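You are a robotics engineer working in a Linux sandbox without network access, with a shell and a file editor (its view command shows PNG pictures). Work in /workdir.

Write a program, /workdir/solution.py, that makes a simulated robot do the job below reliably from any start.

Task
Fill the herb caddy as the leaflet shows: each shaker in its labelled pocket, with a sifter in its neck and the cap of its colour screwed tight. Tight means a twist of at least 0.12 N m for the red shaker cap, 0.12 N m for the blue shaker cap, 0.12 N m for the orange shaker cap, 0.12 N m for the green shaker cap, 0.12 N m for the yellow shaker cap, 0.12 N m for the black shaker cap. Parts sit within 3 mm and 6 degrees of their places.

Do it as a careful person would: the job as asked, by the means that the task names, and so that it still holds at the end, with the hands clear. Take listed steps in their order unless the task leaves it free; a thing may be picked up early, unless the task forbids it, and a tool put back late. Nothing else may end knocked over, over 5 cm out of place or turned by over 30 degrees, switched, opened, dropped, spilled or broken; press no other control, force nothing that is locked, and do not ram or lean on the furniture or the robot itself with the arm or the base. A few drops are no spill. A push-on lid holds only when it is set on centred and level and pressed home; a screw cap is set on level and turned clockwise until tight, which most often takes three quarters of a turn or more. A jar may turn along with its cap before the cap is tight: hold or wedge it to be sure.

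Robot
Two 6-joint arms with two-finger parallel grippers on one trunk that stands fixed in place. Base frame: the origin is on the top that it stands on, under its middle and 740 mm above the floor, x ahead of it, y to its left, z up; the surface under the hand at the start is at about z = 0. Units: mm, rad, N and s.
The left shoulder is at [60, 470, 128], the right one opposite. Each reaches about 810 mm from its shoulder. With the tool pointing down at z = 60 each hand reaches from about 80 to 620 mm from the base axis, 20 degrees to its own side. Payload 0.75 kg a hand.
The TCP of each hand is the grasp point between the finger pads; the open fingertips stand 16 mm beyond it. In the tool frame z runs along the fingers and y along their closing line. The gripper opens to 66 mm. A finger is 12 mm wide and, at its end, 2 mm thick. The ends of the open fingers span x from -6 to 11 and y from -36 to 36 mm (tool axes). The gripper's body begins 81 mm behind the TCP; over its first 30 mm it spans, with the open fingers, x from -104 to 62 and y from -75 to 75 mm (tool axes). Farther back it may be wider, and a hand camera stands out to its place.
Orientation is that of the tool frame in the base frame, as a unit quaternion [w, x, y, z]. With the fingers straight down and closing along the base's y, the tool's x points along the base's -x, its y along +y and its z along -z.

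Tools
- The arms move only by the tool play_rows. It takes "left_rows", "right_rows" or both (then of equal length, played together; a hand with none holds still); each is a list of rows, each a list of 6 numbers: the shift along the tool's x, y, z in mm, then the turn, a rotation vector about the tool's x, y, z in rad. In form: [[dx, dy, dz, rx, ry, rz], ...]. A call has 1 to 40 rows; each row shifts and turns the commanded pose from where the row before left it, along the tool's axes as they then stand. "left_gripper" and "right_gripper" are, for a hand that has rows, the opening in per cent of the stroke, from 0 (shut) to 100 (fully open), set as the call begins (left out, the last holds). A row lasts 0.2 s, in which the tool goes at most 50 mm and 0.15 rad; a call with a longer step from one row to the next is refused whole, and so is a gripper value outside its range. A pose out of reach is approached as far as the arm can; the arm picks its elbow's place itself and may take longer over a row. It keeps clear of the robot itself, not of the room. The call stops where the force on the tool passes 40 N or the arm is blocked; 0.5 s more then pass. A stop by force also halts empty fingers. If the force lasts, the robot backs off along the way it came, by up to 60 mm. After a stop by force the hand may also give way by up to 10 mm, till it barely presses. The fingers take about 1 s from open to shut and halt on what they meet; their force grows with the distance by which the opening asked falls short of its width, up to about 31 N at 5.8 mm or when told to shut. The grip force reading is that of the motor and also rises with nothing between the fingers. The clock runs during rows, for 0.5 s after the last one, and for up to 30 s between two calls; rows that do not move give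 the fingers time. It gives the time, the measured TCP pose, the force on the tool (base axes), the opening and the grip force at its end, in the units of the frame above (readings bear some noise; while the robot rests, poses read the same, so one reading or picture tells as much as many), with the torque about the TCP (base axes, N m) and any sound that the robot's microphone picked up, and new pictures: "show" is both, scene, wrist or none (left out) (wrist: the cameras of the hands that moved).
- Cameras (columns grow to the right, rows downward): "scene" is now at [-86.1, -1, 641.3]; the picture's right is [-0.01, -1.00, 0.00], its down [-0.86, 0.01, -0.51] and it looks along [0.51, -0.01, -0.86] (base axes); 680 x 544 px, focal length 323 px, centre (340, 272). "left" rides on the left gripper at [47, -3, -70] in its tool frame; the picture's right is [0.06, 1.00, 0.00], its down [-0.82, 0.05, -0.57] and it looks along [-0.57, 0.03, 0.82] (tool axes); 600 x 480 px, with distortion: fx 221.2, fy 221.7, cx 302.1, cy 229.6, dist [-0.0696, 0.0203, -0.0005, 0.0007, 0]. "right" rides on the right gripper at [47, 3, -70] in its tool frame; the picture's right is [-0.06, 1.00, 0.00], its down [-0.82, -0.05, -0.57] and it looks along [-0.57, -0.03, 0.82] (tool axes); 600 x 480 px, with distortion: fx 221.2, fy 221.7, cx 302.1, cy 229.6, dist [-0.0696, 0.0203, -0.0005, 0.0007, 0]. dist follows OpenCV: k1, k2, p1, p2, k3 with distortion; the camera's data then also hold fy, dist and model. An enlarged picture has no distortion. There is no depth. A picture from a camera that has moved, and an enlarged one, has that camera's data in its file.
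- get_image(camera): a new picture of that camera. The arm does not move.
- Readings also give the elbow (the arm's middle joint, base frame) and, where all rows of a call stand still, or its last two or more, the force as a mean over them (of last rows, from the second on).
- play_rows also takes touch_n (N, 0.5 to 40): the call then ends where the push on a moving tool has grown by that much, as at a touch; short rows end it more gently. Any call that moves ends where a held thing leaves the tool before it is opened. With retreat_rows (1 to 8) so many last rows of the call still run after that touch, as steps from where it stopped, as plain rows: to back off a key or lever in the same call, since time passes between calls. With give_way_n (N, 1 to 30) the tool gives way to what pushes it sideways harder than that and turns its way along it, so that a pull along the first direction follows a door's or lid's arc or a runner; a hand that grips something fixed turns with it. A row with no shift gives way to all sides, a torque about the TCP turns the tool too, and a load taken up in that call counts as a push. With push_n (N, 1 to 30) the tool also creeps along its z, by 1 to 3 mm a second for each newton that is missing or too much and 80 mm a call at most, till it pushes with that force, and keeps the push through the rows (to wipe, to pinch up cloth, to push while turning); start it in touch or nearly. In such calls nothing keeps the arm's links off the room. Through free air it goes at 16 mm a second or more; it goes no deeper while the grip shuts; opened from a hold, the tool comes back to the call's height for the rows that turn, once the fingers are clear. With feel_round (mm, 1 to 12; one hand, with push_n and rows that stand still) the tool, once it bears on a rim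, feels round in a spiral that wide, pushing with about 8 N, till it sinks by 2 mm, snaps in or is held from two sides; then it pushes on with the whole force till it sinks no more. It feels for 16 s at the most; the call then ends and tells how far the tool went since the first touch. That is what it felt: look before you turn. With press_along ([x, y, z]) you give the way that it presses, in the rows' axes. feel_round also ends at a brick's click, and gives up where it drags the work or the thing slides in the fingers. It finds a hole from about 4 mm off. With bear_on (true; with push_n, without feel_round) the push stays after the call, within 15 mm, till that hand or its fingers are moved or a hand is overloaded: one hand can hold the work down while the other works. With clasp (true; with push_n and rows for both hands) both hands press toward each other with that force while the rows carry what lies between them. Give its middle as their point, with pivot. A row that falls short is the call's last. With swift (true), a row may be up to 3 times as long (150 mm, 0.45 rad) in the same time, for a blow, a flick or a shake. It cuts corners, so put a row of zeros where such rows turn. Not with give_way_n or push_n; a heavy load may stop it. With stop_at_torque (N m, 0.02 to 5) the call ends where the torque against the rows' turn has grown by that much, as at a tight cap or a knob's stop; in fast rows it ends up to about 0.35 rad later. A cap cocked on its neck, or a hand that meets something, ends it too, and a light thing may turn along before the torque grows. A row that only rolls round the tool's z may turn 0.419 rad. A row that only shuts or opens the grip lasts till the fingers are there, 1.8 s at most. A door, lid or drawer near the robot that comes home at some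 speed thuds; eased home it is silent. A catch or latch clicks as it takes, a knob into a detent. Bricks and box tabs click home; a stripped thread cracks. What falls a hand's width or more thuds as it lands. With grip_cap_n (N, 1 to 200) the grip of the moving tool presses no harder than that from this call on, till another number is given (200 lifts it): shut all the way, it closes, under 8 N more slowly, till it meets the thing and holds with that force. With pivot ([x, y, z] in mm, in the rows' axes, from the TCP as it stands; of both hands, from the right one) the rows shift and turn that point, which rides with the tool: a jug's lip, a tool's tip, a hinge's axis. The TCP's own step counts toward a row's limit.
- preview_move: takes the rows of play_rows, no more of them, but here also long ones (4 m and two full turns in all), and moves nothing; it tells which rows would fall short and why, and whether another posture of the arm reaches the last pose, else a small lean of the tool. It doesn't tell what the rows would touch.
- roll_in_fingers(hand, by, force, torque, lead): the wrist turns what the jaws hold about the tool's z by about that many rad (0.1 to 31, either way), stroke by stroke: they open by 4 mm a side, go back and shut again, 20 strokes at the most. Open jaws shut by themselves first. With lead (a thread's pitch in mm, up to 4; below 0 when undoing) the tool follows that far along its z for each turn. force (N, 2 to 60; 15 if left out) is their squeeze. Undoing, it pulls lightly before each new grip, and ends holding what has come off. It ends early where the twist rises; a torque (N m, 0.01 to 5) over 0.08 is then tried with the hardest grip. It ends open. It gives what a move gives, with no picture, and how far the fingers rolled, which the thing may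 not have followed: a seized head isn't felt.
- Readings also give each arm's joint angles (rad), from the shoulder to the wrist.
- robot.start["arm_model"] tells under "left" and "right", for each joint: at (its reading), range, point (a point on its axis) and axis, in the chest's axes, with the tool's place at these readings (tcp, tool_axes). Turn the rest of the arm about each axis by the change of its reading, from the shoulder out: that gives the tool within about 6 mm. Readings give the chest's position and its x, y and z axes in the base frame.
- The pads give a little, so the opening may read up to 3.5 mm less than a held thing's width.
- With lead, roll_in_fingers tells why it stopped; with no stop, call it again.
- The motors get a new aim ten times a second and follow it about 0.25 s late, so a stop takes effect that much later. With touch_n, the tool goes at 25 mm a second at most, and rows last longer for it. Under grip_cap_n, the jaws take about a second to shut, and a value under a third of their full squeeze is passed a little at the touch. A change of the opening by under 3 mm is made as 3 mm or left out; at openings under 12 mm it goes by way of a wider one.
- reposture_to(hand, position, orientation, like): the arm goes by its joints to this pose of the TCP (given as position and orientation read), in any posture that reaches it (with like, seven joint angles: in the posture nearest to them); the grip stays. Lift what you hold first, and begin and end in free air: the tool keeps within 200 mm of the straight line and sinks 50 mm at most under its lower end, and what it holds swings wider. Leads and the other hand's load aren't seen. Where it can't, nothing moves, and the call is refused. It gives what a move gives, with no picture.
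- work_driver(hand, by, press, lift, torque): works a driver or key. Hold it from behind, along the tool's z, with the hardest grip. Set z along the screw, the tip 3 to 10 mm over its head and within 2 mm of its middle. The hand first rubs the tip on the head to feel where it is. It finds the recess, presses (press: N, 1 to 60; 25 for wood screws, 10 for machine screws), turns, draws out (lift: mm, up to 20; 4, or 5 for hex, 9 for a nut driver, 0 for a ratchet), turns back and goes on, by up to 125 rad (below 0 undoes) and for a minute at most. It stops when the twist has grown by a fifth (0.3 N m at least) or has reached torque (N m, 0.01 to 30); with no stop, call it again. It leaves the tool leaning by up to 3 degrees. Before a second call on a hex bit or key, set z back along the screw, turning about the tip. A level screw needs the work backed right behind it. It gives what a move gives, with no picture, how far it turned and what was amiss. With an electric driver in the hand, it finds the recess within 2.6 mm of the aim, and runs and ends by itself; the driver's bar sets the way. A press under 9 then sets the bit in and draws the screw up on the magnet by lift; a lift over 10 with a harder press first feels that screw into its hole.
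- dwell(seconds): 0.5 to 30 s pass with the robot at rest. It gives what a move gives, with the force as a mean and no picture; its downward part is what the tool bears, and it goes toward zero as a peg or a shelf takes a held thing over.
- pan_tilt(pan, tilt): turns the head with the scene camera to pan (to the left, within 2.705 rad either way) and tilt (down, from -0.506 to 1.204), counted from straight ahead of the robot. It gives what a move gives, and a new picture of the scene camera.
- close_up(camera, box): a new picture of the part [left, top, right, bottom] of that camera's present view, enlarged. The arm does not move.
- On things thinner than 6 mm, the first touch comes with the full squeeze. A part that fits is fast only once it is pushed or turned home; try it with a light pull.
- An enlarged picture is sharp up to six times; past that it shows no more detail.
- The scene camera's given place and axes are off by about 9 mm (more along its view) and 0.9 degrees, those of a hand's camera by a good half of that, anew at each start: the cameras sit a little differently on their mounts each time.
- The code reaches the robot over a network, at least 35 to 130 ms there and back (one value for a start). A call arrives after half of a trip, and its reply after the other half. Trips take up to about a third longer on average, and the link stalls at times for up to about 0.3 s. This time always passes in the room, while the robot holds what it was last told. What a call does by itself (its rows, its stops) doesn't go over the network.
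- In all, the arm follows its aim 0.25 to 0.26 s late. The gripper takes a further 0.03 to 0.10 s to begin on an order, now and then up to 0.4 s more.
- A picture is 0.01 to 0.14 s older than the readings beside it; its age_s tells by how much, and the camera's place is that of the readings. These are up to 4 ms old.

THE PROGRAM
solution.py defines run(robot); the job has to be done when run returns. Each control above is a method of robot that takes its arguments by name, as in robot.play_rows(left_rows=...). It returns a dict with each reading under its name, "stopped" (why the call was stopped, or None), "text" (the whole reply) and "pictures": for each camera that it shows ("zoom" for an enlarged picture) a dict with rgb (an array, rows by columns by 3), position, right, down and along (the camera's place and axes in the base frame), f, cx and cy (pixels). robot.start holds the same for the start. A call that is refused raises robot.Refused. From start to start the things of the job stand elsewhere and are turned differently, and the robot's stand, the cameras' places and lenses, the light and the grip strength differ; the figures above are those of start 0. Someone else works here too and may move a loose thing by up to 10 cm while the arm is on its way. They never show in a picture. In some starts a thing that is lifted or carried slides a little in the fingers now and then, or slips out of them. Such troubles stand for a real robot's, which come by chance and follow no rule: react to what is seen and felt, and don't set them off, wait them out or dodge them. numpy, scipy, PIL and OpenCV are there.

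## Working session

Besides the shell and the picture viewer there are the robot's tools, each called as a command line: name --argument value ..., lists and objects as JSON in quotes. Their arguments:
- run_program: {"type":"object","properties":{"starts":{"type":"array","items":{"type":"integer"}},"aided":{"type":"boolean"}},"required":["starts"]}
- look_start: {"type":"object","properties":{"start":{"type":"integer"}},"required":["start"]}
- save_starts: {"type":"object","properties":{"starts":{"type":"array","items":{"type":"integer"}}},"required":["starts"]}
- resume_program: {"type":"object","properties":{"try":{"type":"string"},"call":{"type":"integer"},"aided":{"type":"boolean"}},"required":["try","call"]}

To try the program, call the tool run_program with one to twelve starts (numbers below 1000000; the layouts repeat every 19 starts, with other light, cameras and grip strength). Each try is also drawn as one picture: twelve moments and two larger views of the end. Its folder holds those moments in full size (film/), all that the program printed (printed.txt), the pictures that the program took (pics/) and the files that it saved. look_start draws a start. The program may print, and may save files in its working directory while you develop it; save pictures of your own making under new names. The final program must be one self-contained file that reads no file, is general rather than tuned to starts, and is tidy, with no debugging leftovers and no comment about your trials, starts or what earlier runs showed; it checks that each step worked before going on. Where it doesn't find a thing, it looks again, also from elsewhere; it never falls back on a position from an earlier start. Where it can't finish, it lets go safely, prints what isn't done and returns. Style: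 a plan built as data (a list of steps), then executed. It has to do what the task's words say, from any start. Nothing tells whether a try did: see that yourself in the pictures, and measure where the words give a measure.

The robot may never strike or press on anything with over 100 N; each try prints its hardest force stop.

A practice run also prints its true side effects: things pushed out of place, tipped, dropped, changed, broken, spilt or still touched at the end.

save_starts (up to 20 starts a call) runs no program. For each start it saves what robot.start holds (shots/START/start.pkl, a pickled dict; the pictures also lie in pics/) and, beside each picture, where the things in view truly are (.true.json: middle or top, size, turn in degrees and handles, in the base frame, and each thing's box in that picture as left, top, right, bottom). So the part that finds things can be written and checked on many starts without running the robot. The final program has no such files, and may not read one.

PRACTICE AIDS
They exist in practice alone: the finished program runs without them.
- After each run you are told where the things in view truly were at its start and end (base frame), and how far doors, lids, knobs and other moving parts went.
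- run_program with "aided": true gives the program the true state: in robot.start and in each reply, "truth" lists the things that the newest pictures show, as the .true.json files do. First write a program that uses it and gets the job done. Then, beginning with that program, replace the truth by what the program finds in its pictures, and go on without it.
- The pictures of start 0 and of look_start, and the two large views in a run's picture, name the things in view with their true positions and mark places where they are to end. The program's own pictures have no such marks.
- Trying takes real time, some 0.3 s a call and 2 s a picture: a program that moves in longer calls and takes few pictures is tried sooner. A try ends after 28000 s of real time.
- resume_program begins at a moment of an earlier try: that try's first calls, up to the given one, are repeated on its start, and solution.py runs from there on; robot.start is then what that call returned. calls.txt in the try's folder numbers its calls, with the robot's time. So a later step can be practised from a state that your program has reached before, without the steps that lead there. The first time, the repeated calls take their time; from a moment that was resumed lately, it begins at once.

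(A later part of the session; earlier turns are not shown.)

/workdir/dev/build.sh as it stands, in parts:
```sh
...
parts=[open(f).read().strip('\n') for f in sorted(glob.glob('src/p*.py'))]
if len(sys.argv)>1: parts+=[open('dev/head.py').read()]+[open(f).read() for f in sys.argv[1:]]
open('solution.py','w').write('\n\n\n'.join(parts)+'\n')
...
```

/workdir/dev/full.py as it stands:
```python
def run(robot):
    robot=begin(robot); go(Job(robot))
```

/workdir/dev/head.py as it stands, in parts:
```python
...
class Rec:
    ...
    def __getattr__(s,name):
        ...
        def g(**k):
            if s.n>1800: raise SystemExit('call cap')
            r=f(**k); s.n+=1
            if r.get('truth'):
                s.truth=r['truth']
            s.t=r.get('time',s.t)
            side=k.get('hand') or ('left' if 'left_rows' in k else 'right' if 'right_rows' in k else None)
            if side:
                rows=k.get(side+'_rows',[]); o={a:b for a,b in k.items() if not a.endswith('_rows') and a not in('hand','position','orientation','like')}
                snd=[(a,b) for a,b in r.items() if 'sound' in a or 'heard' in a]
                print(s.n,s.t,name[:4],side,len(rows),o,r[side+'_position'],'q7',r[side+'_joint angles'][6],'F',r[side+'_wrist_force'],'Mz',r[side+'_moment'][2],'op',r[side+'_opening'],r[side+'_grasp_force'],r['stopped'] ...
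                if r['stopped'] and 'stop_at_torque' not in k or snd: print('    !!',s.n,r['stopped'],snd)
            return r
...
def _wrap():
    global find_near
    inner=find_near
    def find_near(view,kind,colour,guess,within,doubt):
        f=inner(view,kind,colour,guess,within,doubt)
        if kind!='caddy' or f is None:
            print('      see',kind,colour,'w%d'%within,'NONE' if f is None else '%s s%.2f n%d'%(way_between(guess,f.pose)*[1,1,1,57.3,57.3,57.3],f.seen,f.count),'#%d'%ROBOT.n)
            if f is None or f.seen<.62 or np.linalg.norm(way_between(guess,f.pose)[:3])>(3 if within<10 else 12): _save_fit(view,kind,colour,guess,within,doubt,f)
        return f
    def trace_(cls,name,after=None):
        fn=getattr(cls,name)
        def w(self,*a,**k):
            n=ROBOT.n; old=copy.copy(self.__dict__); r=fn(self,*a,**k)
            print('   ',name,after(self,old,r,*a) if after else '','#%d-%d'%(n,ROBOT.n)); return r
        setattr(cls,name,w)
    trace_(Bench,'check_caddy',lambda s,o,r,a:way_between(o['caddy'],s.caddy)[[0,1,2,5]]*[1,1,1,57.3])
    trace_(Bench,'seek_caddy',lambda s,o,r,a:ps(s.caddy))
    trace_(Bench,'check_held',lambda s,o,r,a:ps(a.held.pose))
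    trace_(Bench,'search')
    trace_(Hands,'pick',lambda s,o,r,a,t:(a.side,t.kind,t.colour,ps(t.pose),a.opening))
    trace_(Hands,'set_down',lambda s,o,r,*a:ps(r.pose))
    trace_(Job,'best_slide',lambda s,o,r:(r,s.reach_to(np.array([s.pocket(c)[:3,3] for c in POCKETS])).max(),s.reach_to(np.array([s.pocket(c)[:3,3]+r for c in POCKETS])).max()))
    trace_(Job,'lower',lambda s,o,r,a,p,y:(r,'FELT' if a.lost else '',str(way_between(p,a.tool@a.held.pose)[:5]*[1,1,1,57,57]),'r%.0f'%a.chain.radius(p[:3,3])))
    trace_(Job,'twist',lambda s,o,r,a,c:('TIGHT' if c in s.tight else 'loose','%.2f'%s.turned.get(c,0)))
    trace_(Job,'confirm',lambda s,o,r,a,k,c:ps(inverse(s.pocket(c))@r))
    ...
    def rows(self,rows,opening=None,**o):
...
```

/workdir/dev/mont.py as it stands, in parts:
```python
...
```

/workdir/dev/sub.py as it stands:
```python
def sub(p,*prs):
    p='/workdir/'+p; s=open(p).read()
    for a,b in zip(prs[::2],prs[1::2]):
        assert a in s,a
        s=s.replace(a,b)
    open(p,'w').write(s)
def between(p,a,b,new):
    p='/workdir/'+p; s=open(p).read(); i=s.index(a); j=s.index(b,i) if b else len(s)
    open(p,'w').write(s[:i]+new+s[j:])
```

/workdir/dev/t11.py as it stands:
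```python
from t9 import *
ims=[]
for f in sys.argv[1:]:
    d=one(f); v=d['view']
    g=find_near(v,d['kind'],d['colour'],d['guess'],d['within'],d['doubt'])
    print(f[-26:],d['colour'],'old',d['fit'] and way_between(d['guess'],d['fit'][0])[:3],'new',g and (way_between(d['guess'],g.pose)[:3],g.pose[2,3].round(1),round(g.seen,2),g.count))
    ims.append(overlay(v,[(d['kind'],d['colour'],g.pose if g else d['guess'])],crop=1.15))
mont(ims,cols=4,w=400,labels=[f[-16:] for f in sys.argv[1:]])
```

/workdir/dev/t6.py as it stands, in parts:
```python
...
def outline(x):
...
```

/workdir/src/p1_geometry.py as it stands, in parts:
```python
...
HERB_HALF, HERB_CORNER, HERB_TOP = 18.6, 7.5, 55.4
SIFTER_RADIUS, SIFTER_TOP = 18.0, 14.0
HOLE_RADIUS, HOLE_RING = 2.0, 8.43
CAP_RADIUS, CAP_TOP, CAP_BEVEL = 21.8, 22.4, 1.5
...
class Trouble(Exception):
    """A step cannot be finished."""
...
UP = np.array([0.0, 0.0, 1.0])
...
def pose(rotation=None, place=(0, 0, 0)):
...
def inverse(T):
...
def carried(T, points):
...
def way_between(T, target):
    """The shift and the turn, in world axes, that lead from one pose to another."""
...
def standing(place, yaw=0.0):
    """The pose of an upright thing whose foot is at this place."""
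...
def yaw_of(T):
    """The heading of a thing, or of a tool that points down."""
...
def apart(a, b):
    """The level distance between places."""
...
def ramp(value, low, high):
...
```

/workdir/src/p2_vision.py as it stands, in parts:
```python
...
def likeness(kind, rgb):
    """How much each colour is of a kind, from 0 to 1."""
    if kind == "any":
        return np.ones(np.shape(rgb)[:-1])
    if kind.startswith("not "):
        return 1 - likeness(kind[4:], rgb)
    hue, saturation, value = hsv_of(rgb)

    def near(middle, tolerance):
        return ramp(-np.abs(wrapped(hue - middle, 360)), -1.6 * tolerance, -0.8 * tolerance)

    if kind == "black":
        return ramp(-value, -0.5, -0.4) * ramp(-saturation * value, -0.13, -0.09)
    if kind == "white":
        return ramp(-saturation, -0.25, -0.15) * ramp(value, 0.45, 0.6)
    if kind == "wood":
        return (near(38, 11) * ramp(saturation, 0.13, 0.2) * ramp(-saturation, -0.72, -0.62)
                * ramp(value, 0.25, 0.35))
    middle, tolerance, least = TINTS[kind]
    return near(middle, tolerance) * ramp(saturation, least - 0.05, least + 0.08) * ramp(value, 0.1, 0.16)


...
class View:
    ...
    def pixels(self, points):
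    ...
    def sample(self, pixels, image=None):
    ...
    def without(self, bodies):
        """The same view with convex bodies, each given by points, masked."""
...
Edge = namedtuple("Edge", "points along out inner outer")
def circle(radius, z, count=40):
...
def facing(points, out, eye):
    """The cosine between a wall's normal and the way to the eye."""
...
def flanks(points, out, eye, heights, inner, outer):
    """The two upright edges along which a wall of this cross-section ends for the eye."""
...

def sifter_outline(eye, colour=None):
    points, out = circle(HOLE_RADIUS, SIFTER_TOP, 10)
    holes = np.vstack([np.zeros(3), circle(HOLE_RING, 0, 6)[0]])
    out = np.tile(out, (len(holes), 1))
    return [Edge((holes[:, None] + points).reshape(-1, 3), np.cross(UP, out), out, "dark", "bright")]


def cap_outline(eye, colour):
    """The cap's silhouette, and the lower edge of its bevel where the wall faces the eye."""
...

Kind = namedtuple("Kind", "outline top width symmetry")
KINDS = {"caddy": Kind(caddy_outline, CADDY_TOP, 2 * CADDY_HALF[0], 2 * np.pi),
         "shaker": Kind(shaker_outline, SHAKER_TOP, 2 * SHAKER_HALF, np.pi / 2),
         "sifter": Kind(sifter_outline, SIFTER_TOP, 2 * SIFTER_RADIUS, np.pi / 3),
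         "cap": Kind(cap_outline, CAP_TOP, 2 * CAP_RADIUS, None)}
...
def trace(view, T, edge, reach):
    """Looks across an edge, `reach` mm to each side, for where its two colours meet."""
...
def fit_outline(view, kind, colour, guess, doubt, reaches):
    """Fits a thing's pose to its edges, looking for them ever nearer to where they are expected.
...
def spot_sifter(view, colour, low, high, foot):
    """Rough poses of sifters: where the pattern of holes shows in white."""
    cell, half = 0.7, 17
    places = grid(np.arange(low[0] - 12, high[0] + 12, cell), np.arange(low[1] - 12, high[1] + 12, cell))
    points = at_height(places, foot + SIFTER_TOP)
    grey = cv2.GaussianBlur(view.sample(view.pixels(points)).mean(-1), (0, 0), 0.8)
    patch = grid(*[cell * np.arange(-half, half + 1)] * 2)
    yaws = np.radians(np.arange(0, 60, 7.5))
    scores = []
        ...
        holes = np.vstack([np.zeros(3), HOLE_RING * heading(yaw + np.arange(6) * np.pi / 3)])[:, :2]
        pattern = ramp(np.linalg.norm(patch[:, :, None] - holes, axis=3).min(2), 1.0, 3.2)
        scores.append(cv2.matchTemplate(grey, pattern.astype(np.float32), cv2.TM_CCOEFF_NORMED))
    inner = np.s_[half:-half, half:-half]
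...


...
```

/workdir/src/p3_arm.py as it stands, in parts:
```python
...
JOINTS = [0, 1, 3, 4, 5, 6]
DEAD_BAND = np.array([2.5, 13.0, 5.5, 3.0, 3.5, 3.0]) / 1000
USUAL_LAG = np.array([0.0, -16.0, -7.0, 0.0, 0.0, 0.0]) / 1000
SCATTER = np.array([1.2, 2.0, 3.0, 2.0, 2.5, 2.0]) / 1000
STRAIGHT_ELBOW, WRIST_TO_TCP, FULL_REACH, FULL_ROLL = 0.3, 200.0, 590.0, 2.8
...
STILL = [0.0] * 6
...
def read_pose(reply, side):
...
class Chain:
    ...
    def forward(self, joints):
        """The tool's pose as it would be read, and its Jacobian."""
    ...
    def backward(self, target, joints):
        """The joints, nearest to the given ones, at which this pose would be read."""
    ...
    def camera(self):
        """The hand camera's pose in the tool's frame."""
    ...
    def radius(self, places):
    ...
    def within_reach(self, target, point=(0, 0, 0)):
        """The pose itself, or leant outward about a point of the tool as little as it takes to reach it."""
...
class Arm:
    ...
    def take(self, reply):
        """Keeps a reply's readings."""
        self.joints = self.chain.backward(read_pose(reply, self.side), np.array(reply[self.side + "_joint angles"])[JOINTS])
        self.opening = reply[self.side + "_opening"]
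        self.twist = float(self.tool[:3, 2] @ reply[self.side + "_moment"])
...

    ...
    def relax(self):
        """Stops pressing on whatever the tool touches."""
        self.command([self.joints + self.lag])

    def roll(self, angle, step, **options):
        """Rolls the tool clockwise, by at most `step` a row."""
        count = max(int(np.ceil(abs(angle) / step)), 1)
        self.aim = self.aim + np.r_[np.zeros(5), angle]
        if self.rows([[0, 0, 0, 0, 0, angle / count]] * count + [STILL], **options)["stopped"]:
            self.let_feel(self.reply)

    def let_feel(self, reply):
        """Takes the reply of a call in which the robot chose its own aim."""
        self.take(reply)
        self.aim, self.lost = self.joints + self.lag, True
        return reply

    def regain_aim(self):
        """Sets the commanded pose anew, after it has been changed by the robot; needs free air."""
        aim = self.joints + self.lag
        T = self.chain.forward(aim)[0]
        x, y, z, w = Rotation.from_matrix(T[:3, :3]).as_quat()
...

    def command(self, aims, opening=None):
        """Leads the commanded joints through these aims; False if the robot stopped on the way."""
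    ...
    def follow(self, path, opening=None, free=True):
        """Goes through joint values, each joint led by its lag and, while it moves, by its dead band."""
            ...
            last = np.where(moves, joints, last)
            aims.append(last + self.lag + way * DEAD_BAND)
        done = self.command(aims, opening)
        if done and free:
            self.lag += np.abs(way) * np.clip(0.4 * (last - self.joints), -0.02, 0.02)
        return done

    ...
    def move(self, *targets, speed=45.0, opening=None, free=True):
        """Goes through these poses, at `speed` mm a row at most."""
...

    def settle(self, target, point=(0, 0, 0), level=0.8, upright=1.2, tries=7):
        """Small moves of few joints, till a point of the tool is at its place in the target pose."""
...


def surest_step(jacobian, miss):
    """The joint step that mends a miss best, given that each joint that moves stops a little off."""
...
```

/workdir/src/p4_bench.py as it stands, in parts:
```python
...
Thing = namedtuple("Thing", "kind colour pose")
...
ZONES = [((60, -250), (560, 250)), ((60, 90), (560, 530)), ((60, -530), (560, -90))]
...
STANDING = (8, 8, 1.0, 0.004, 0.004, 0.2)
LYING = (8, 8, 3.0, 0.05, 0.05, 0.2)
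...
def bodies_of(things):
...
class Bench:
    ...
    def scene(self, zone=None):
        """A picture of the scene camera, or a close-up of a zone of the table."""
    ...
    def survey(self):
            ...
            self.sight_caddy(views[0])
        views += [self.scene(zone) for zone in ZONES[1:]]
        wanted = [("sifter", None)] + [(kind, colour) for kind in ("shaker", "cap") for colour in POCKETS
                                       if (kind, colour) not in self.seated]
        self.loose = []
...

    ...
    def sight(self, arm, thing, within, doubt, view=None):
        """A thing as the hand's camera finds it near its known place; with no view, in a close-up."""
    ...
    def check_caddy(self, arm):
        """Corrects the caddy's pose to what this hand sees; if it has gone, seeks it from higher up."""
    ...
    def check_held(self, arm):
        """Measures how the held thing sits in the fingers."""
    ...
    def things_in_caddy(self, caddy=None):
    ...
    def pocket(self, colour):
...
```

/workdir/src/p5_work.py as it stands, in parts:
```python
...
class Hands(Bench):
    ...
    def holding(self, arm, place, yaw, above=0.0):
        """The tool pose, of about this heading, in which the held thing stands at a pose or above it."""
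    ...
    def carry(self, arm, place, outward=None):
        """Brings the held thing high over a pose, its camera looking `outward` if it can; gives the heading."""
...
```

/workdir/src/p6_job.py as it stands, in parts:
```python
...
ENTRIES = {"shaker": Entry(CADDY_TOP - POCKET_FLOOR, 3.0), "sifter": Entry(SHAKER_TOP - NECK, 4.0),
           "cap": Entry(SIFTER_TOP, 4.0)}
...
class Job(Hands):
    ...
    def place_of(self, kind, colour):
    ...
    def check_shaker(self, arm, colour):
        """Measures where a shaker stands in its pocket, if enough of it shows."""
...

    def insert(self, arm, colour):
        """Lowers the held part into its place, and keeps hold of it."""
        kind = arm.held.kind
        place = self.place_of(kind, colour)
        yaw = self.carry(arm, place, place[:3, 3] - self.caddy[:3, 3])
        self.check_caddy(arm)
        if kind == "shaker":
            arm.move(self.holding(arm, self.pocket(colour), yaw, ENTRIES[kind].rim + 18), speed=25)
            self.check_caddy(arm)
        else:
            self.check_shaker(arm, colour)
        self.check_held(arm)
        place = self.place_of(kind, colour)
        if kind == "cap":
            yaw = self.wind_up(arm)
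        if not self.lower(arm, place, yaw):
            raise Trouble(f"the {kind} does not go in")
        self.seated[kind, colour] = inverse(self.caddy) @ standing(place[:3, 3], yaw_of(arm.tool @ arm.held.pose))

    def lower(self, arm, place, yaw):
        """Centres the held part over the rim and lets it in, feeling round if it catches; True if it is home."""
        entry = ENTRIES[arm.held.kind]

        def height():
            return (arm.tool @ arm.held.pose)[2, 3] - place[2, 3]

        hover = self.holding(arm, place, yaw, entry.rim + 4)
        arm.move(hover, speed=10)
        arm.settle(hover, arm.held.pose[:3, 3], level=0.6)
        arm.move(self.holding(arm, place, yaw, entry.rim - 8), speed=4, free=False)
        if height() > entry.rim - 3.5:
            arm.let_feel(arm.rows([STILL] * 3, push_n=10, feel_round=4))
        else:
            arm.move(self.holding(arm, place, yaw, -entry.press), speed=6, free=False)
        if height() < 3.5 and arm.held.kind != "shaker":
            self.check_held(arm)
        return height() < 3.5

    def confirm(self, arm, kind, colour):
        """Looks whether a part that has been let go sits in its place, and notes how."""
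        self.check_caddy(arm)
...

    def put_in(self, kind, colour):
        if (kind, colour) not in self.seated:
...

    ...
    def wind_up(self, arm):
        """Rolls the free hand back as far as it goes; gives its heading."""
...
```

```bash
cd /workdir && python3 - <<'E'
import sys; sys.path.insert(0,'dev')
from sub import *
sub('src/p2_vision.py','''    if kind == "white":
        return ramp(-saturation, -0.25, -0.15) * ramp(value, 0.45, 0.6)
''','''    if kind == "white":
        return ramp(-saturation, -0.25, -0.15) * ramp(value, 0.2, 0.3)
''','''np.cross(UP, out), out, "dark", "bright")]


def cap_outline''','''np.cross(UP, out), out, "any", "white")]


def cap_outline''','''    grey = cv2.GaussianBlur(view.sample(view.pixels(points)).mean(-1), (0, 0), 0.8)
''','''    rgb = cv2.GaussianBlur(view.sample(view.pixels(points)), (0, 0), 0.6)
    plate = cv2.medianBlur(np.clip(0.8 * rgb, 0, 255).astype(np.uint8), 13)
    spots = np.minimum(np.linalg.norm(0.8 * rgb - plate, axis=2), 40).astype(np.float32)
''','''        pattern = ramp(np.linalg.norm(patch[:, :, None] - holes, axis=3).min(2), 1.0, 3.2)
        scores.append(cv2.matchTemplate(grey, pattern''','''        pattern = 1 - ramp(np.linalg.norm(patch[:, :, None] - holes, axis=3).min(2), 1.3, 3.0)
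        scores.append(cv2.matchTemplate(spots, pattern''')
sub('src/p3_arm.py','''USUAL_LAG = np.array([0.0, -16.0, -7.0, 0.0, 0.0, 0.0]) / 1000
SCATTER = np.array([1.2, 2.0, 3.0, 2.0, 2.5, 2.0]) / 1000''','''USUAL_LAG = np.array([0.0, 2.0, -7.0, 0.0, 0.0, 0.0]) / 1000
LAG_PER_MM = np.array([0.0, -0.046, 0.0, 0.0, 0.0, 0.0]) / 1000
SCATTER = np.array([1.5, 3.0, 4.0, 2.0, 3.0, 2.5]) / 1000''',
'np.array([2.5, 13.0, 5.5, 3.0, 3.5, 3.0])','np.array([2.5, 12.5, 6.0, 3.0, 3.0, 2.5])',
'''        self.joints = self.chain.backward(read_pose(reply, self.side), np.array(reply[self.side + "_joint angles"])[JOINTS])
''','''        self.joints = np.array(reply[self.side + "_joint angles"])[JOINTS]
''','''        """Stops pressing on whatever the tool touches."""
        self.command([self.joints + self.lag])
''','''        """Stops pressing on whatever the tool touches."""
        if self.lost:
            self.regain_aim()
        else:
            self.command([self.aim_for(self.joints)])

    def aim_for(self, joints):
        """The commanded joints under which the arm rests at these."""
        return joints + self.lag + LAG_PER_MM * self.chain.radius(self.chain.forward(joints)[0][:3, 3])
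''','self.aim, self.lost = self.joints + self.lag, True','self.aim, self.lost = self.aim_for(self.joints), True',
'''by the robot; needs free air."""
        aim = self.joints + self.lag
''','''by the robot."""
        aim = self.aim_for(self.joints)
''','aims.append(last + self.lag + way * DEAD_BAND)','aims.append(self.aim_for(last) + way * DEAD_BAND)',
'self.lag += np.abs(way) * np.clip(0.4 * (last - self.joints), -0.02, 0.02)','self.lag += np.clip(0.25 * (last - self.joints), -0.005, 0.005)')
between('src/p3_arm.py','    def settle(','def surest_step','''    def settle(self, target, point=(0, 0, 0), level=0.8, upright=1.5, tries=8, free=True):
        """Small moves of few joints, till a point of the tool is at its place in the target pose."""
        weights = 1 / np.array([level, level, upright, 0.02, 0.02, 0.025])
        target = self.chain.within_reach(target, point)
        for left in range(tries, -1, -1):
            tool = self.tool
            miss = weights * way_between(tool @ pose(None, point), target @ pose(None, point))
            if max(np.hypot(*miss[:2]), np.hypot(*miss[3:5]), *np.abs(miss[[2, 5]])) < 1 + 0.1 * (tries - left):
                return True
            if left:
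                jacobian = self.chain.forward(self.joints)[1]
                jacobian[:3] += np.cross(jacobian[3:].T, tool[:3, :3] @ np.asarray(point, float)).T
                self.follow([self.joints + surest_step(jacobian * weights[:, None], miss)], free=free)
        return False


''')
E
python3 dev/t11.py runs/021_start6/fit_*sifter.pkl runs/013_start3/fit_*sifter.pkl 2>&1 | cut -c1-200; cat dev/t12.py dev/t6.py | head -70
```

```text
start6/fit_0264_sifter.pkl None old None new (array([-3.55,  0.84, -0.68]), np.float64(113.6), np.float64(1.0), 70)
start6/fit_0277_sifter.pkl None old [-3.12  0.7   0.07] new (array([-3.2 ,  0.73,  0.01]), np.float64(112.2), np.float64(1.0), 70)
start6/fit_0298_sifter.pkl None old [-0.52 -3.11  0.51] new (array([-0.45, -3.24,  0.22]), np.float64(112.4), np.float64(1.0), 70)
start6/fit_0398_sifter.pkl None old [ 2.07  2.09 -0.59] new (array([ 2.35,  2.14, -0.45]), np.float64(114.8), np.float64(0.99), 69)
start6/fit_0414_sifter.pkl black old None new None
start6/fit_0432_sifter.pkl None old None new None
start6/fit_0445_sifter.pkl None old None new None
start6/fit_0458_sifter.pkl None old None new None
start6/fit_0471_sifter.pkl None old None new None
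start6/fit_0484_sifter.pkl None old None new None
start3/fit_0002_sifter.pkl None old [-2.13 -1.87 -2.85] new (array([-2.26, -1.97, -1.86]), np.float64(-0.0), np.float64(1.0), 70)
start3/fit_0004_sifter.pkl None old [ 0.15  0.42 -0.2 ] new (array([-0.69,  0.49,  0.95]), np.float64(-0.1), np.float64(1.0), 70)
start3/fit_0010_sifter.pkl None old [-0.99 -1.05 -2.09] new (array([-0.96, -0.23, -0.83]), np.float64(102.3), np.float64(1.0), 70)
start3/fit_0021_sifter.pkl None old [-0.51 -0.54  1.28] new (array([-0.6 , -0.46,  1.74]), np.float64(78.6), np.float64(1.0), 70)
start3/fit_0024_sifter.pkl None old [-1.02 -2.11  0.71] new (array([-1.68, -1.98,  2.02]), np.float64(80.2), np.float64(1.0), 70)
start3/fit_0026_sifter.pkl None old [-3.85  0.7   0.22] new (array([-4.02,  0.55,  1.19]), np.float64(3.0), np.float64(1.0), 70)
start3/fit_0028_sifter.pkl None old None new None
from ol import *
S=[np.array([60,470,0.]),np.array([60,-470,0.])]
def worst(C): return max(min(apart(carried(C,(*p,0)),s) for s in S) for p in POCKETS.values())
def gap(C,P):
    beyond=np.abs(carried(inverse(C),P)[...,:2])-CADDY_HALF
    return np.linalg.norm(np.maximum(beyond,0),axis=-1)+np.minimum(beyond.max(-1),0)
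P=at_height(grid(np.arange(80,400,5),np.arange(-90,91,5)).reshape(-1,2),0)
P=P[np.max([np.hypot(*(P-s)[:,:2].T) for s in S],0)<550]
def relay(C):
    sc=np.minimum(np.hypot(*P[:,:2].T)-145,gap(C,P)-50); i=sc.argmax(); return sc[i].round(),P[i,:2]
for s in range(19):
    d=json.load(open(f'shots/{s}/pics/000_scene.true.json')); d=d if isinstance(d,list) else d['things']
    c=[t for t in d if 'caddy' in t['name']][0]; C=standing((*c['centre'][:2],0),np.radians(c['yaw']))
    best=None
    for sh in grid(np.arange(-45,46,3),np.arange(-45,46,3)).reshape(-1,2):
        n=np.hypot(*sh)
        if n>45: continue
        w=worst(shifted(C,(*sh,0))); cost=max(w-548,0)*10+n
        if best is None or cost<best[0]: best=(cost,sh,w)
    C2=shifted(C,(*best[1],0))
    print(s,c['centre'][:2],c['yaw'],'worst %.0f'%worst(C),'shift',best[1],'%.0f'%best[2],'relay',relay(C),relay(C2))
exec(open('/workdir/dev/ol.py').read())
L=views('runs/011_start1/log.pkl')
def outline(x):
    z0,z1,half,corner,hz,hh,hc=x
    def f(eye,colour):
        points,out=rounded_square(half,corner,0); edges=flanks(points,out,eye,np.linspace(z0+3,z1-3,8),colour,'not '+colour)
        for z,way in ((z0,-UP),(z1,UP)):
            seen=facing(points+z*UP,out,eye)>.1
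            edges.append(Edge(points[seen]+z*UP,np.cross(UP,out[seen]),np.tile(way,(seen.sum(),1)),colour,'not '+colour))
        return edges
    return f
x=np.array([25,51,21,6,53,17.5,8.]); P={}
G={c:[d for d in L if d['tag']=='jarzoom' and d['colour']==c] for c in ('red','yellow','green','blue','orange')}
for it,reach in enumerate((3,2,1.5,1,.7)):
    KINDS['shaker']=KINDS['shaker']._replace(outline=outline(x)); obs=[]
    for c,D in G.items():
        if c not in P: P[c]=fit_outline([d['view'] for d in D],'shaker',c,D[0]['pose'],(8,8,.01,.001,.001,.2),(7,5,4,3)).pose
        for d in D:
            v=d['view']; eye=carried(inverse(P[c]),v.camera[:3,3])
            pts,out=rounded_square(x[2],x[3],0)
            for k,e in enumerate(outline(x)(eye,c)):
                tg,n,found,vis,sc=trace(v,P[c],e,reach)
                idx=np.array([np.argmin(np.linalg.norm(pts[:,:2]-p[:2],axis=1)) for p in e.points]); obs.append((c,v,idx[found],((e.points[:,2]-x[0])/(x[1]-x[0]))[found],tg[found],n[found],sc[0]))
    C=list(G)
    def res(y):
        pts,_=rounded_square(y[2],y[3],0); o=[]
        for c,v,idx,sh,tg,n,sc in obs:
            i=4+3*C.index(c); T=P[c]@nudge(np.r_[y[i:i+2],0,0,0,y[i+2]/50]); o.append(np.sum((tg-v.pixels(carried(T,pts[idx]+np.outer(y[0]+sh*(y[1]-y[0]),UP))))*n,1)/sc)
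        return np.concatenate(o)
    r=least_squares(res,np.r_[x[:4],np.zeros(15)],loss='cauchy',f_scale=.2); x[:4]=r.x[:4]
    for c in C: i=4+3*C.index(c); P[c]=P[c]@nudge(np.r_[r.x[i:i+2],0,0,0,r.x[i+2]/50])
    print(x,np.median(abs(r.fun)),len(r.fun))
for c in C: print(c,P[c][:3,3]-G[c][0]['pose'][:3,3],np.degrees(yaw_of(P[c])-yaw_of(G[c][0]['pose'])))
ims=[]
for c in ('red','blue'):
  for d in G[c]:
    v=d['view']; im=overlay(v,[('shaker',c,P[c])])
    for pts,col in ((rounded_square(x[2],x[3],x[1])[0],(255,255,0)),(rounded_square(17.5,7,55)[0],(0,255,0)),(circle(18,74)[0],(255,255,255))):
        for q in v.pixels(carried(P[c],pts)): cv2.circle(im,tuple(np.round(q).astype(int).tolist()),1,col,-1)
    ims.append(im)
mont(ims,cols=3,w=520)
```

```bash
cd /workdir && python3 - <<'E'
import sys; sys.path.insert(0,'dev')
from sub import *
between('src/p2_vision.py','def sifter_outline','Kind = namedtuple','''def rim_outline(eye, radius, top, bevel, inner, outer, count):
    """A disc's bevelled rim: its silhouette, and the bevel's lower edge where the wall faces the eye."""
    rim, out = circle(radius, top - bevel, count)
    near = facing(rim, out, eye)
    rim += np.where(facing(rim, out + UP, eye)[:, None] < 0, bevel * (UP - out), 0)
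    return [Edge(points[seen], np.cross(UP, out[seen]), way[seen], inner, beyond) for points, seen, way, beyond
            in ((rim, near < 0, out, outer), (rim - bevel / 6 * out, near > 0.08, out - UP, "any"))]


def sifter_outline(eye, colour=None):
    points, out = circle(HOLE_RADIUS, SIFTER_TOP, 10)
    holes = np.vstack([np.zeros(3), circle(HOLE_RING, 0, 6)[0]])
    out = np.tile(out, (len(holes), 1))
    return [Edge((holes[:, None] + points).reshape(-1, 3), np.cross(UP, out), out, "any", "white"),
            *rim_outline(eye, SIFTER_RADIUS, SIFTER_TOP, SIFTER_BEVEL, "white", "any", 32)]


def cap_outline(eye, colour):
    foot, out = circle(CAP_RADIUS, 0, 72)
    seen, sides = facing(foot, out, eye) > 0.05, (colour, "not " + colour)
    return [*flanks(foot, out, eye, np.linspace(3, CAP_TOP - 4, 6), *sides),
            Edge(foot[seen], np.cross(UP, out[seen]), out[seen], *sides),
            *rim_outline(eye, CAP_RADIUS, CAP_TOP, CAP_BEVEL, *sides, 72)]


''')
sub('src/p1_geometry.py','SIFTER_RADIUS, SIFTER_TOP = 18.0, 14.0','SIFTER_RADIUS, SIFTER_TOP, SIFTER_BEVEL = 18.0, 14.0, 1.0')
E
python3 dev/t11.py runs/021_start6/fit_0[23]*sifter.pkl runs/013_start3/fit_00{02,04,21,24}_sifter.pkl 2>&1 | cut -c1-200; cat dev/t5.py dev/t7.py | head -50
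```

```text
start6/fit_0264_sifter.pkl None old None new (array([-3.36,  0.6 , -0.69]), np.float64(113.6), np.float64(0.99), 92)
start6/fit_0277_sifter.pkl None old [-3.12  0.7   0.07] new (array([-3.76,  0.49, -1.2 ]), np.float64(111.0), np.float64(1.0), 93)
start6/fit_0298_sifter.pkl None old [-0.52 -3.11  0.51] new (array([-0.39, -3.51, -0.15]), np.float64(112.0), np.float64(1.0), 93)
start6/fit_0398_sifter.pkl None old [ 2.07  2.09 -0.59] new (array([ 2.47,  2.68, -1.32]), np.float64(113.9), np.float64(0.99), 92)
start3/fit_0002_sifter.pkl None old [-2.13 -1.87 -2.85] new (array([-2.52, -1.92, -2.81]), np.float64(-1.0), np.float64(1.0), 98)
start3/fit_0004_sifter.pkl None old [ 0.15  0.42 -0.2 ] new (array([-0.15,  0.53, -0.51]), np.float64(-1.5), np.float64(1.0), 100)
start3/fit_0021_sifter.pkl None old [-0.51 -0.54  1.28] new (array([-0.67, -0.45,  1.8 ]), np.float64(78.7), np.float64(0.98), 90)
start3/fit_0024_sifter.pkl None old [-1.02 -2.11  0.71] new (array([-1.09, -2.46,  0.73]), np.float64(78.9), np.float64(0.99), 98)
exec(open('/workdir/dev/ol.py').read())
o=pickle.load(open(f'/workdir/runs/009_start0/log.pkl','rb')); s='right'
cam=o[s]['mount']@nudge(o[s]['errors'][11:])
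V=[(op,View(p,cam,[1,1,1])) for op,p,z in o[s]['pics']]
for name,px in dict(knee=[(125,232),(155,231),(170,230)],base=[(165,422),(197,422),(210,422)],low=[(112,480),(158,480),(175,480)]).items():
    r=least_squares(lambda x: np.concatenate([v.pixels(np.array([x[0],-op/2-x[1],x[2]]))-p for (op,v),p in zip(V,px)]),[0,0,0]); print(name,r.x,r.fun)
FINGER=np.array([(8.5,0,16),(8.5,2.5,16),(-2,0,16),(17,18,-8),(22,45,-32),(-18,0,-45),(-18,0,-62),(10,60,-62)],float)
ims=[]
for s in ('right','left'):
  cam=o[s]['mount']@nudge(o[s]['errors'][11:])
  for op,p,z in [o[s]['pics'][i] for i in (0,2)]:
    v=View(p,cam,[1.3,1.3,1.3]); v.image+=40
    for sg in (-1,1): v.hide((FINGER+[0,op/2,0])*[1,sg,1])
    ims.append(overlay(v,[]))
mont(ims,w=600)
exec(open('/workdir/dev/ol.py').read())
L=views('runs/011_start1/log.pkl'); rng=np.random.default_rng(0); ims=[]
for c in POCKETS:
    D=[d for d in L if d['tag']=='jarzoom' and d['colour']==c]
    ref=fit_outline([d['view'] for d in D],'shaker',c,shifted(D[0]['pose'],[-2.5,.8,0]),(8,8,.01,.001,.001,.2),(3,2,1.5,1,.8)).pose
    # herb offsets
    for d in D[:2]:
        v=d['view']; e=shaker_outline(carried(inverse(ref),v.camera[:3,3]),c)[-1]; tg,n,f,vis,sc=trace(v,ref,e,1.2); m=np.sum((tg-v.pixels(carried(ref,e.points)))*n,1)/sc
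        fa=facing(e.points,e.out,carried(inverse(ref),v.camera[:3,3]))
        print('   herb near %.2f side %.2f'%(np.median(m[f&(fa>.15)]),np.median(m[f&(fa<0)])),end='')
    print()
    for tag in ('jar','jarzoom','scene'):
        out=[]
        for d in L:
            if d['tag']==tag and (d.get('colour')==c or (tag=='scene' and d['view'].shows(ref[None,:3,3])[0])):
                F=[fit_outline([d['view']],'shaker',c,ref@nudge(rng.uniform(-1,1,6)*[4,4,0,0,0,.08]),(8,8,.7,.003,.003,.2),(6,4,3,2,1.2,.8)) for _ in range(6)]
                E=np.array([nudge_of(inverse(ref)@f.pose) for f in F])
                out.append('[%.1f %.1f | %.1f° s%.2f]'%(np.median(np.hypot(*E[:,:2].T)),np.max(np.hypot(*E[:,:2].T)),np.degrees(abs(E[:,5]).max()),np.min([f.seen for f in F])))
        print(c,tag,*out)
    if c in('black','orange'):
        for d in D: ims.append(overlay(d['view'],[('shaker',c,ref)]))
mont(ims,cols=3,w=480)
```

View /workdir/pics/m.png

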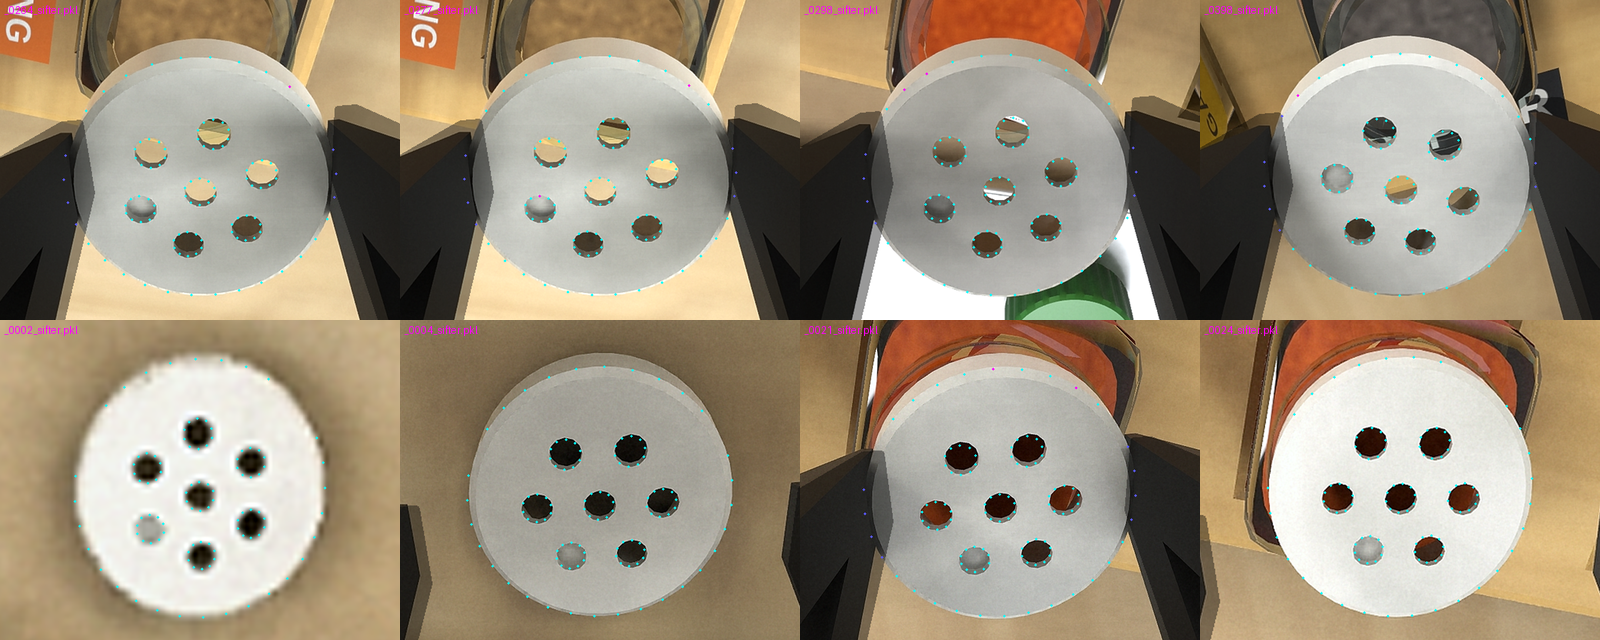

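```bash
cd /workdir && cat > dev/t13.py <<'E'
from t9 import *
import ol
fs=sorted(glob.glob('runs/021_start6/fit_0[23]*sifter.pkl')+glob.glob('runs/01[3-9]_start3/fit_*sifter.pkl'))
D=[d for d in map(one,fs) if d['fit'] and np.linalg.norm(carried(d['fit'][0],(0,0,14))-d['view'].camera[:3,3])<130]
print(len(D))
for R,b in ((18,1),(17.8,1),(17.7,1),(17.8,.8),(17.8,1.3),(18,1.3),(18,1.6)):
    ol.SIFTER_RADIUS=R; ol.SIFTER_BEVEL=b; res=[]; far=[]
    for d in D:
        v=d['view']; f=fit_outline(v,'sifter',None,d['fit'][0],(3,3,3,.05,.05,.1),(1,.8,.6))
        E=KINDS['sifter'].outline(carried(inverse(f.pose),v.camera[:3,3]),None); o=[]
        for e in E:
            tg,n,fo,vis,sc=trace(v,f.pose,e,.6); m=np.sum((tg-v.pixels(carried(f.pose,e.points)))*n,1)/sc; o+=[np.median(m[fo]) if fo.any() else 0,np.median(abs(m[fo])) if fo.any() else 0]
        res.append(o+[f.pose[2,3]-d['fit'][0][2,3]])
    print(R,b,np.mean(res,0).round(3),np.std(res,0)[-1].round(2))
E
python3 dev/t13.py; cat dev/t8.py
```

```text
26
exec(open('/workdir/dev/ol.py').read())
L=views('runs/011_start1/log.pkl'); V=[d['view'] for d in L if d['tag']=='scene']
for f in ('007','008'):
    p=load(f'runs/002_start2/pics/{f}_zoom.png'); V.append(View(p,camera_pose(p),balance_of(p['rgb'])))
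for v in V:
    print('view'); t=time.time()
    for kind,cols in (('sifter',[None]),('shaker',POCKETS),('cap',POCKETS)):
        for c in cols:
            fits=find(v,kind,c,(40,-520),(560,480),doubt=(8,8,6,.01,.01,.2))
            print('  ',kind,c,*['(%.0f %.0f %.0f s%.2f)'%(*x.pose[:3,3],x.seen) for x in fits])
    print(time.time()-t)
numpy/_core/fromnumeric.py:3860: RuntimeWarning: Mean of empty slice.
  return _methods._mean(a, axis=axis, dtype=dtype,
numpy/_core/_methods.py:144: RuntimeWarning: invalid value encountered in scalar divide
  ret = ret.dtype.type(ret / rcount)
Traceback (most recent call last):
  File "/workdir/dev/t13.py", line 12, in <module>
    tg,n,fo,vis,sc=trace(v,f.pose,e,.6); m=np.sum((tg-v.pixels(carried(f.pose,e.points)))*n,1)/sc; o+=[np.median(m[fo]) if fo.any() else 0,np.median(abs(m[fo])) if fo.any() else 0]
                   ~~~~~^^^^^^^^^^^^^^^
  File "/workdir/src/p2_vision.py", line 249, in trace
    half = int(np.ceil(span / step))
ValueError: cannot convert float NaN to integer
```

```bash
cd /workdir && sed -i 's/        for e in E:/        for e in E:\n            if not len(e.points): o+=[0,0]; continue/' dev/t13.py && python3 dev/t13.py; ls runs/021_start6/pics | head -5; grep -n "scene" runs/021_start6/calls.txt | head -30 | cut -c1-120
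```

```text
26
18 1 [ 0.03  0.06 -0.06  0.09 -0.01  0.07 -0.35] 0.75
17.8 1 [ 0.03  0.06 -0.03  0.08  0.02  0.08 -0.07] 0.58
17.7 1 [ 0.03  0.05 -0.02  0.07  0.04  0.09  0.09] 0.55
17.8 0.8 [ 0.03  0.05 -0.04  0.07  0.04  0.08 -0.03] 0.58
17.8 1.3 [ 0.04  0.06 -0.01  0.07  0.02  0.09  0.  ] 0.59
18 1.3 [ 0.03  0.06 -0.04  0.08 -0.    0.09 -0.35] 0.69
18 1.6 [ 0.03  0.06 -0.02  0.08 -0.01  0.09 -0.31] 0.63
000_left.json
000_left.png
000_right.json
000_right.png
000_scene.json
```

```bash
cd /workdir && python3 - <<'E'
import sys; sys.path.insert(0,'dev')
from sub import *
sub('src/p1_geometry.py','18.0, 14.0, 1.0','17.8, 14.0, 1.1')
sub('src/p4_bench.py','''        views += [self.scene(zone) for zone in ZONES[1:]]
''','''        views += [self.scene(zone) for zone in ZONES[1:]]
        views = [view.without(bodies_of(self.things_in_caddy())) for view in views]
''')
between('src/p6_job.py','    def insert(','    def put_in(','''    def insert(self, arm, colour):
        """Lowers the held part into its place, and keeps hold of it."""
        kind = arm.held.kind
        place = self.place_of(kind, colour)
        yaw = self.carry(arm, place, place[:3, 3] - self.caddy[:3, 3])
        self.check_caddy(arm)
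        for attempt in range(4):
            if kind == "shaker":
                arm.move(self.holding(arm, self.pocket(colour), yaw, ENTRIES[kind].rim + 18), speed=25)
                self.check_caddy(arm)
            else:
                self.check_shaker(arm, colour)
            self.check_held(arm)
            place = self.place_of(kind, colour)
            if self.lower(arm, place, self.wind_up(arm) if kind == "cap" else yaw, feel=attempt > 0):
                self.seated[kind, colour] = inverse(self.caddy) @ standing(place[:3, 3], yaw_of(arm.tool @ arm.held.pose))
                return
            arm.relax()
            arm.move(self.holding(arm, place, yaw_of(arm.tool), ENTRIES[kind].rim + 15), speed=10, free=False)
            if kind == "cap":
                arm.move(self.holding(arm, place, yaw, ENTRIES[kind].rim + 15))
        raise Trouble(f"the {kind} does not go in")

    def lower(self, arm, place, yaw, feel):
        """Centres the held part over the rim and lets it in, if need be by feeling round; True if it is home."""
        entry, foot = ENTRIES[arm.held.kind], arm.held.pose[:3, 3]

        def below(height):
            here = (arm.tool @ arm.held.pose)[:3, 3]
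            return here[2] < place[2, 3] + height and apart(here, place[:3, 3]) < 4

        hover = self.holding(arm, place, yaw, entry.rim + 4)
        arm.move(hover, speed=10)
        arm.settle(hover, foot, level=0.6)
        arm.settle(self.holding(arm, place, yaw, entry.rim - 7), foot, tries=1, free=False)
        if feel and not below(entry.rim - 3):
            arm.let_feel(arm.rows([STILL] * 3, push_n=10, feel_round=3))
            arm.relax()
        if not below(entry.rim - 3):
            return False
        arm.move(self.holding(arm, place, yaw, -entry.press), speed=6, free=False)
        if arm.held.kind != "shaker":
            self.check_held(arm)
        return below(3.5)

    def confirm(self, arm, kind, colour):
        """Looks whether a part that has been let go sits in its place."""
        self.check_caddy(arm)
        place = self.caddy @ self.seated[kind, colour]
        seen = self.sight(arm, Thing(kind, colour, place), 10, STANDING if kind == "shaker" else LYING).pose
        if apart(seen[:3, 3], place[:3, 3]) > 4 or seen[2, 3] > place[2, 3] + 3.5:
            raise Trouble(f"the {kind} does not sit in its place")
        return seen

''')
sub('dev/head.py',"trace_(Job,'lower',lambda s,o,r,a,p,y:(r,'FELT' if a.lost else '',","trace_(Job,'lower',lambda s,o,r,a,p,y:(r,",
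"            if r.get('truth'):","""            if name in('get_image','close_up') and k['camera']!='scene' and s.n<40:
                print('keys',[a for a in r if 'joint' in a],file=s.log)
            if r.get('truth'):""",
"                if r['stopped'] and 'stop_at_torque'","""                if 'feel_round' in k: print('    FEEL',s.n,[l for l in r['text'].split('\\n') if 'touch' in l or 'felt' in l][:1])
                if r['stopped'] and 'stop_at_torque'""")
E
dev/build.sh dev/full.py
```

```text
1659 solution.py
```

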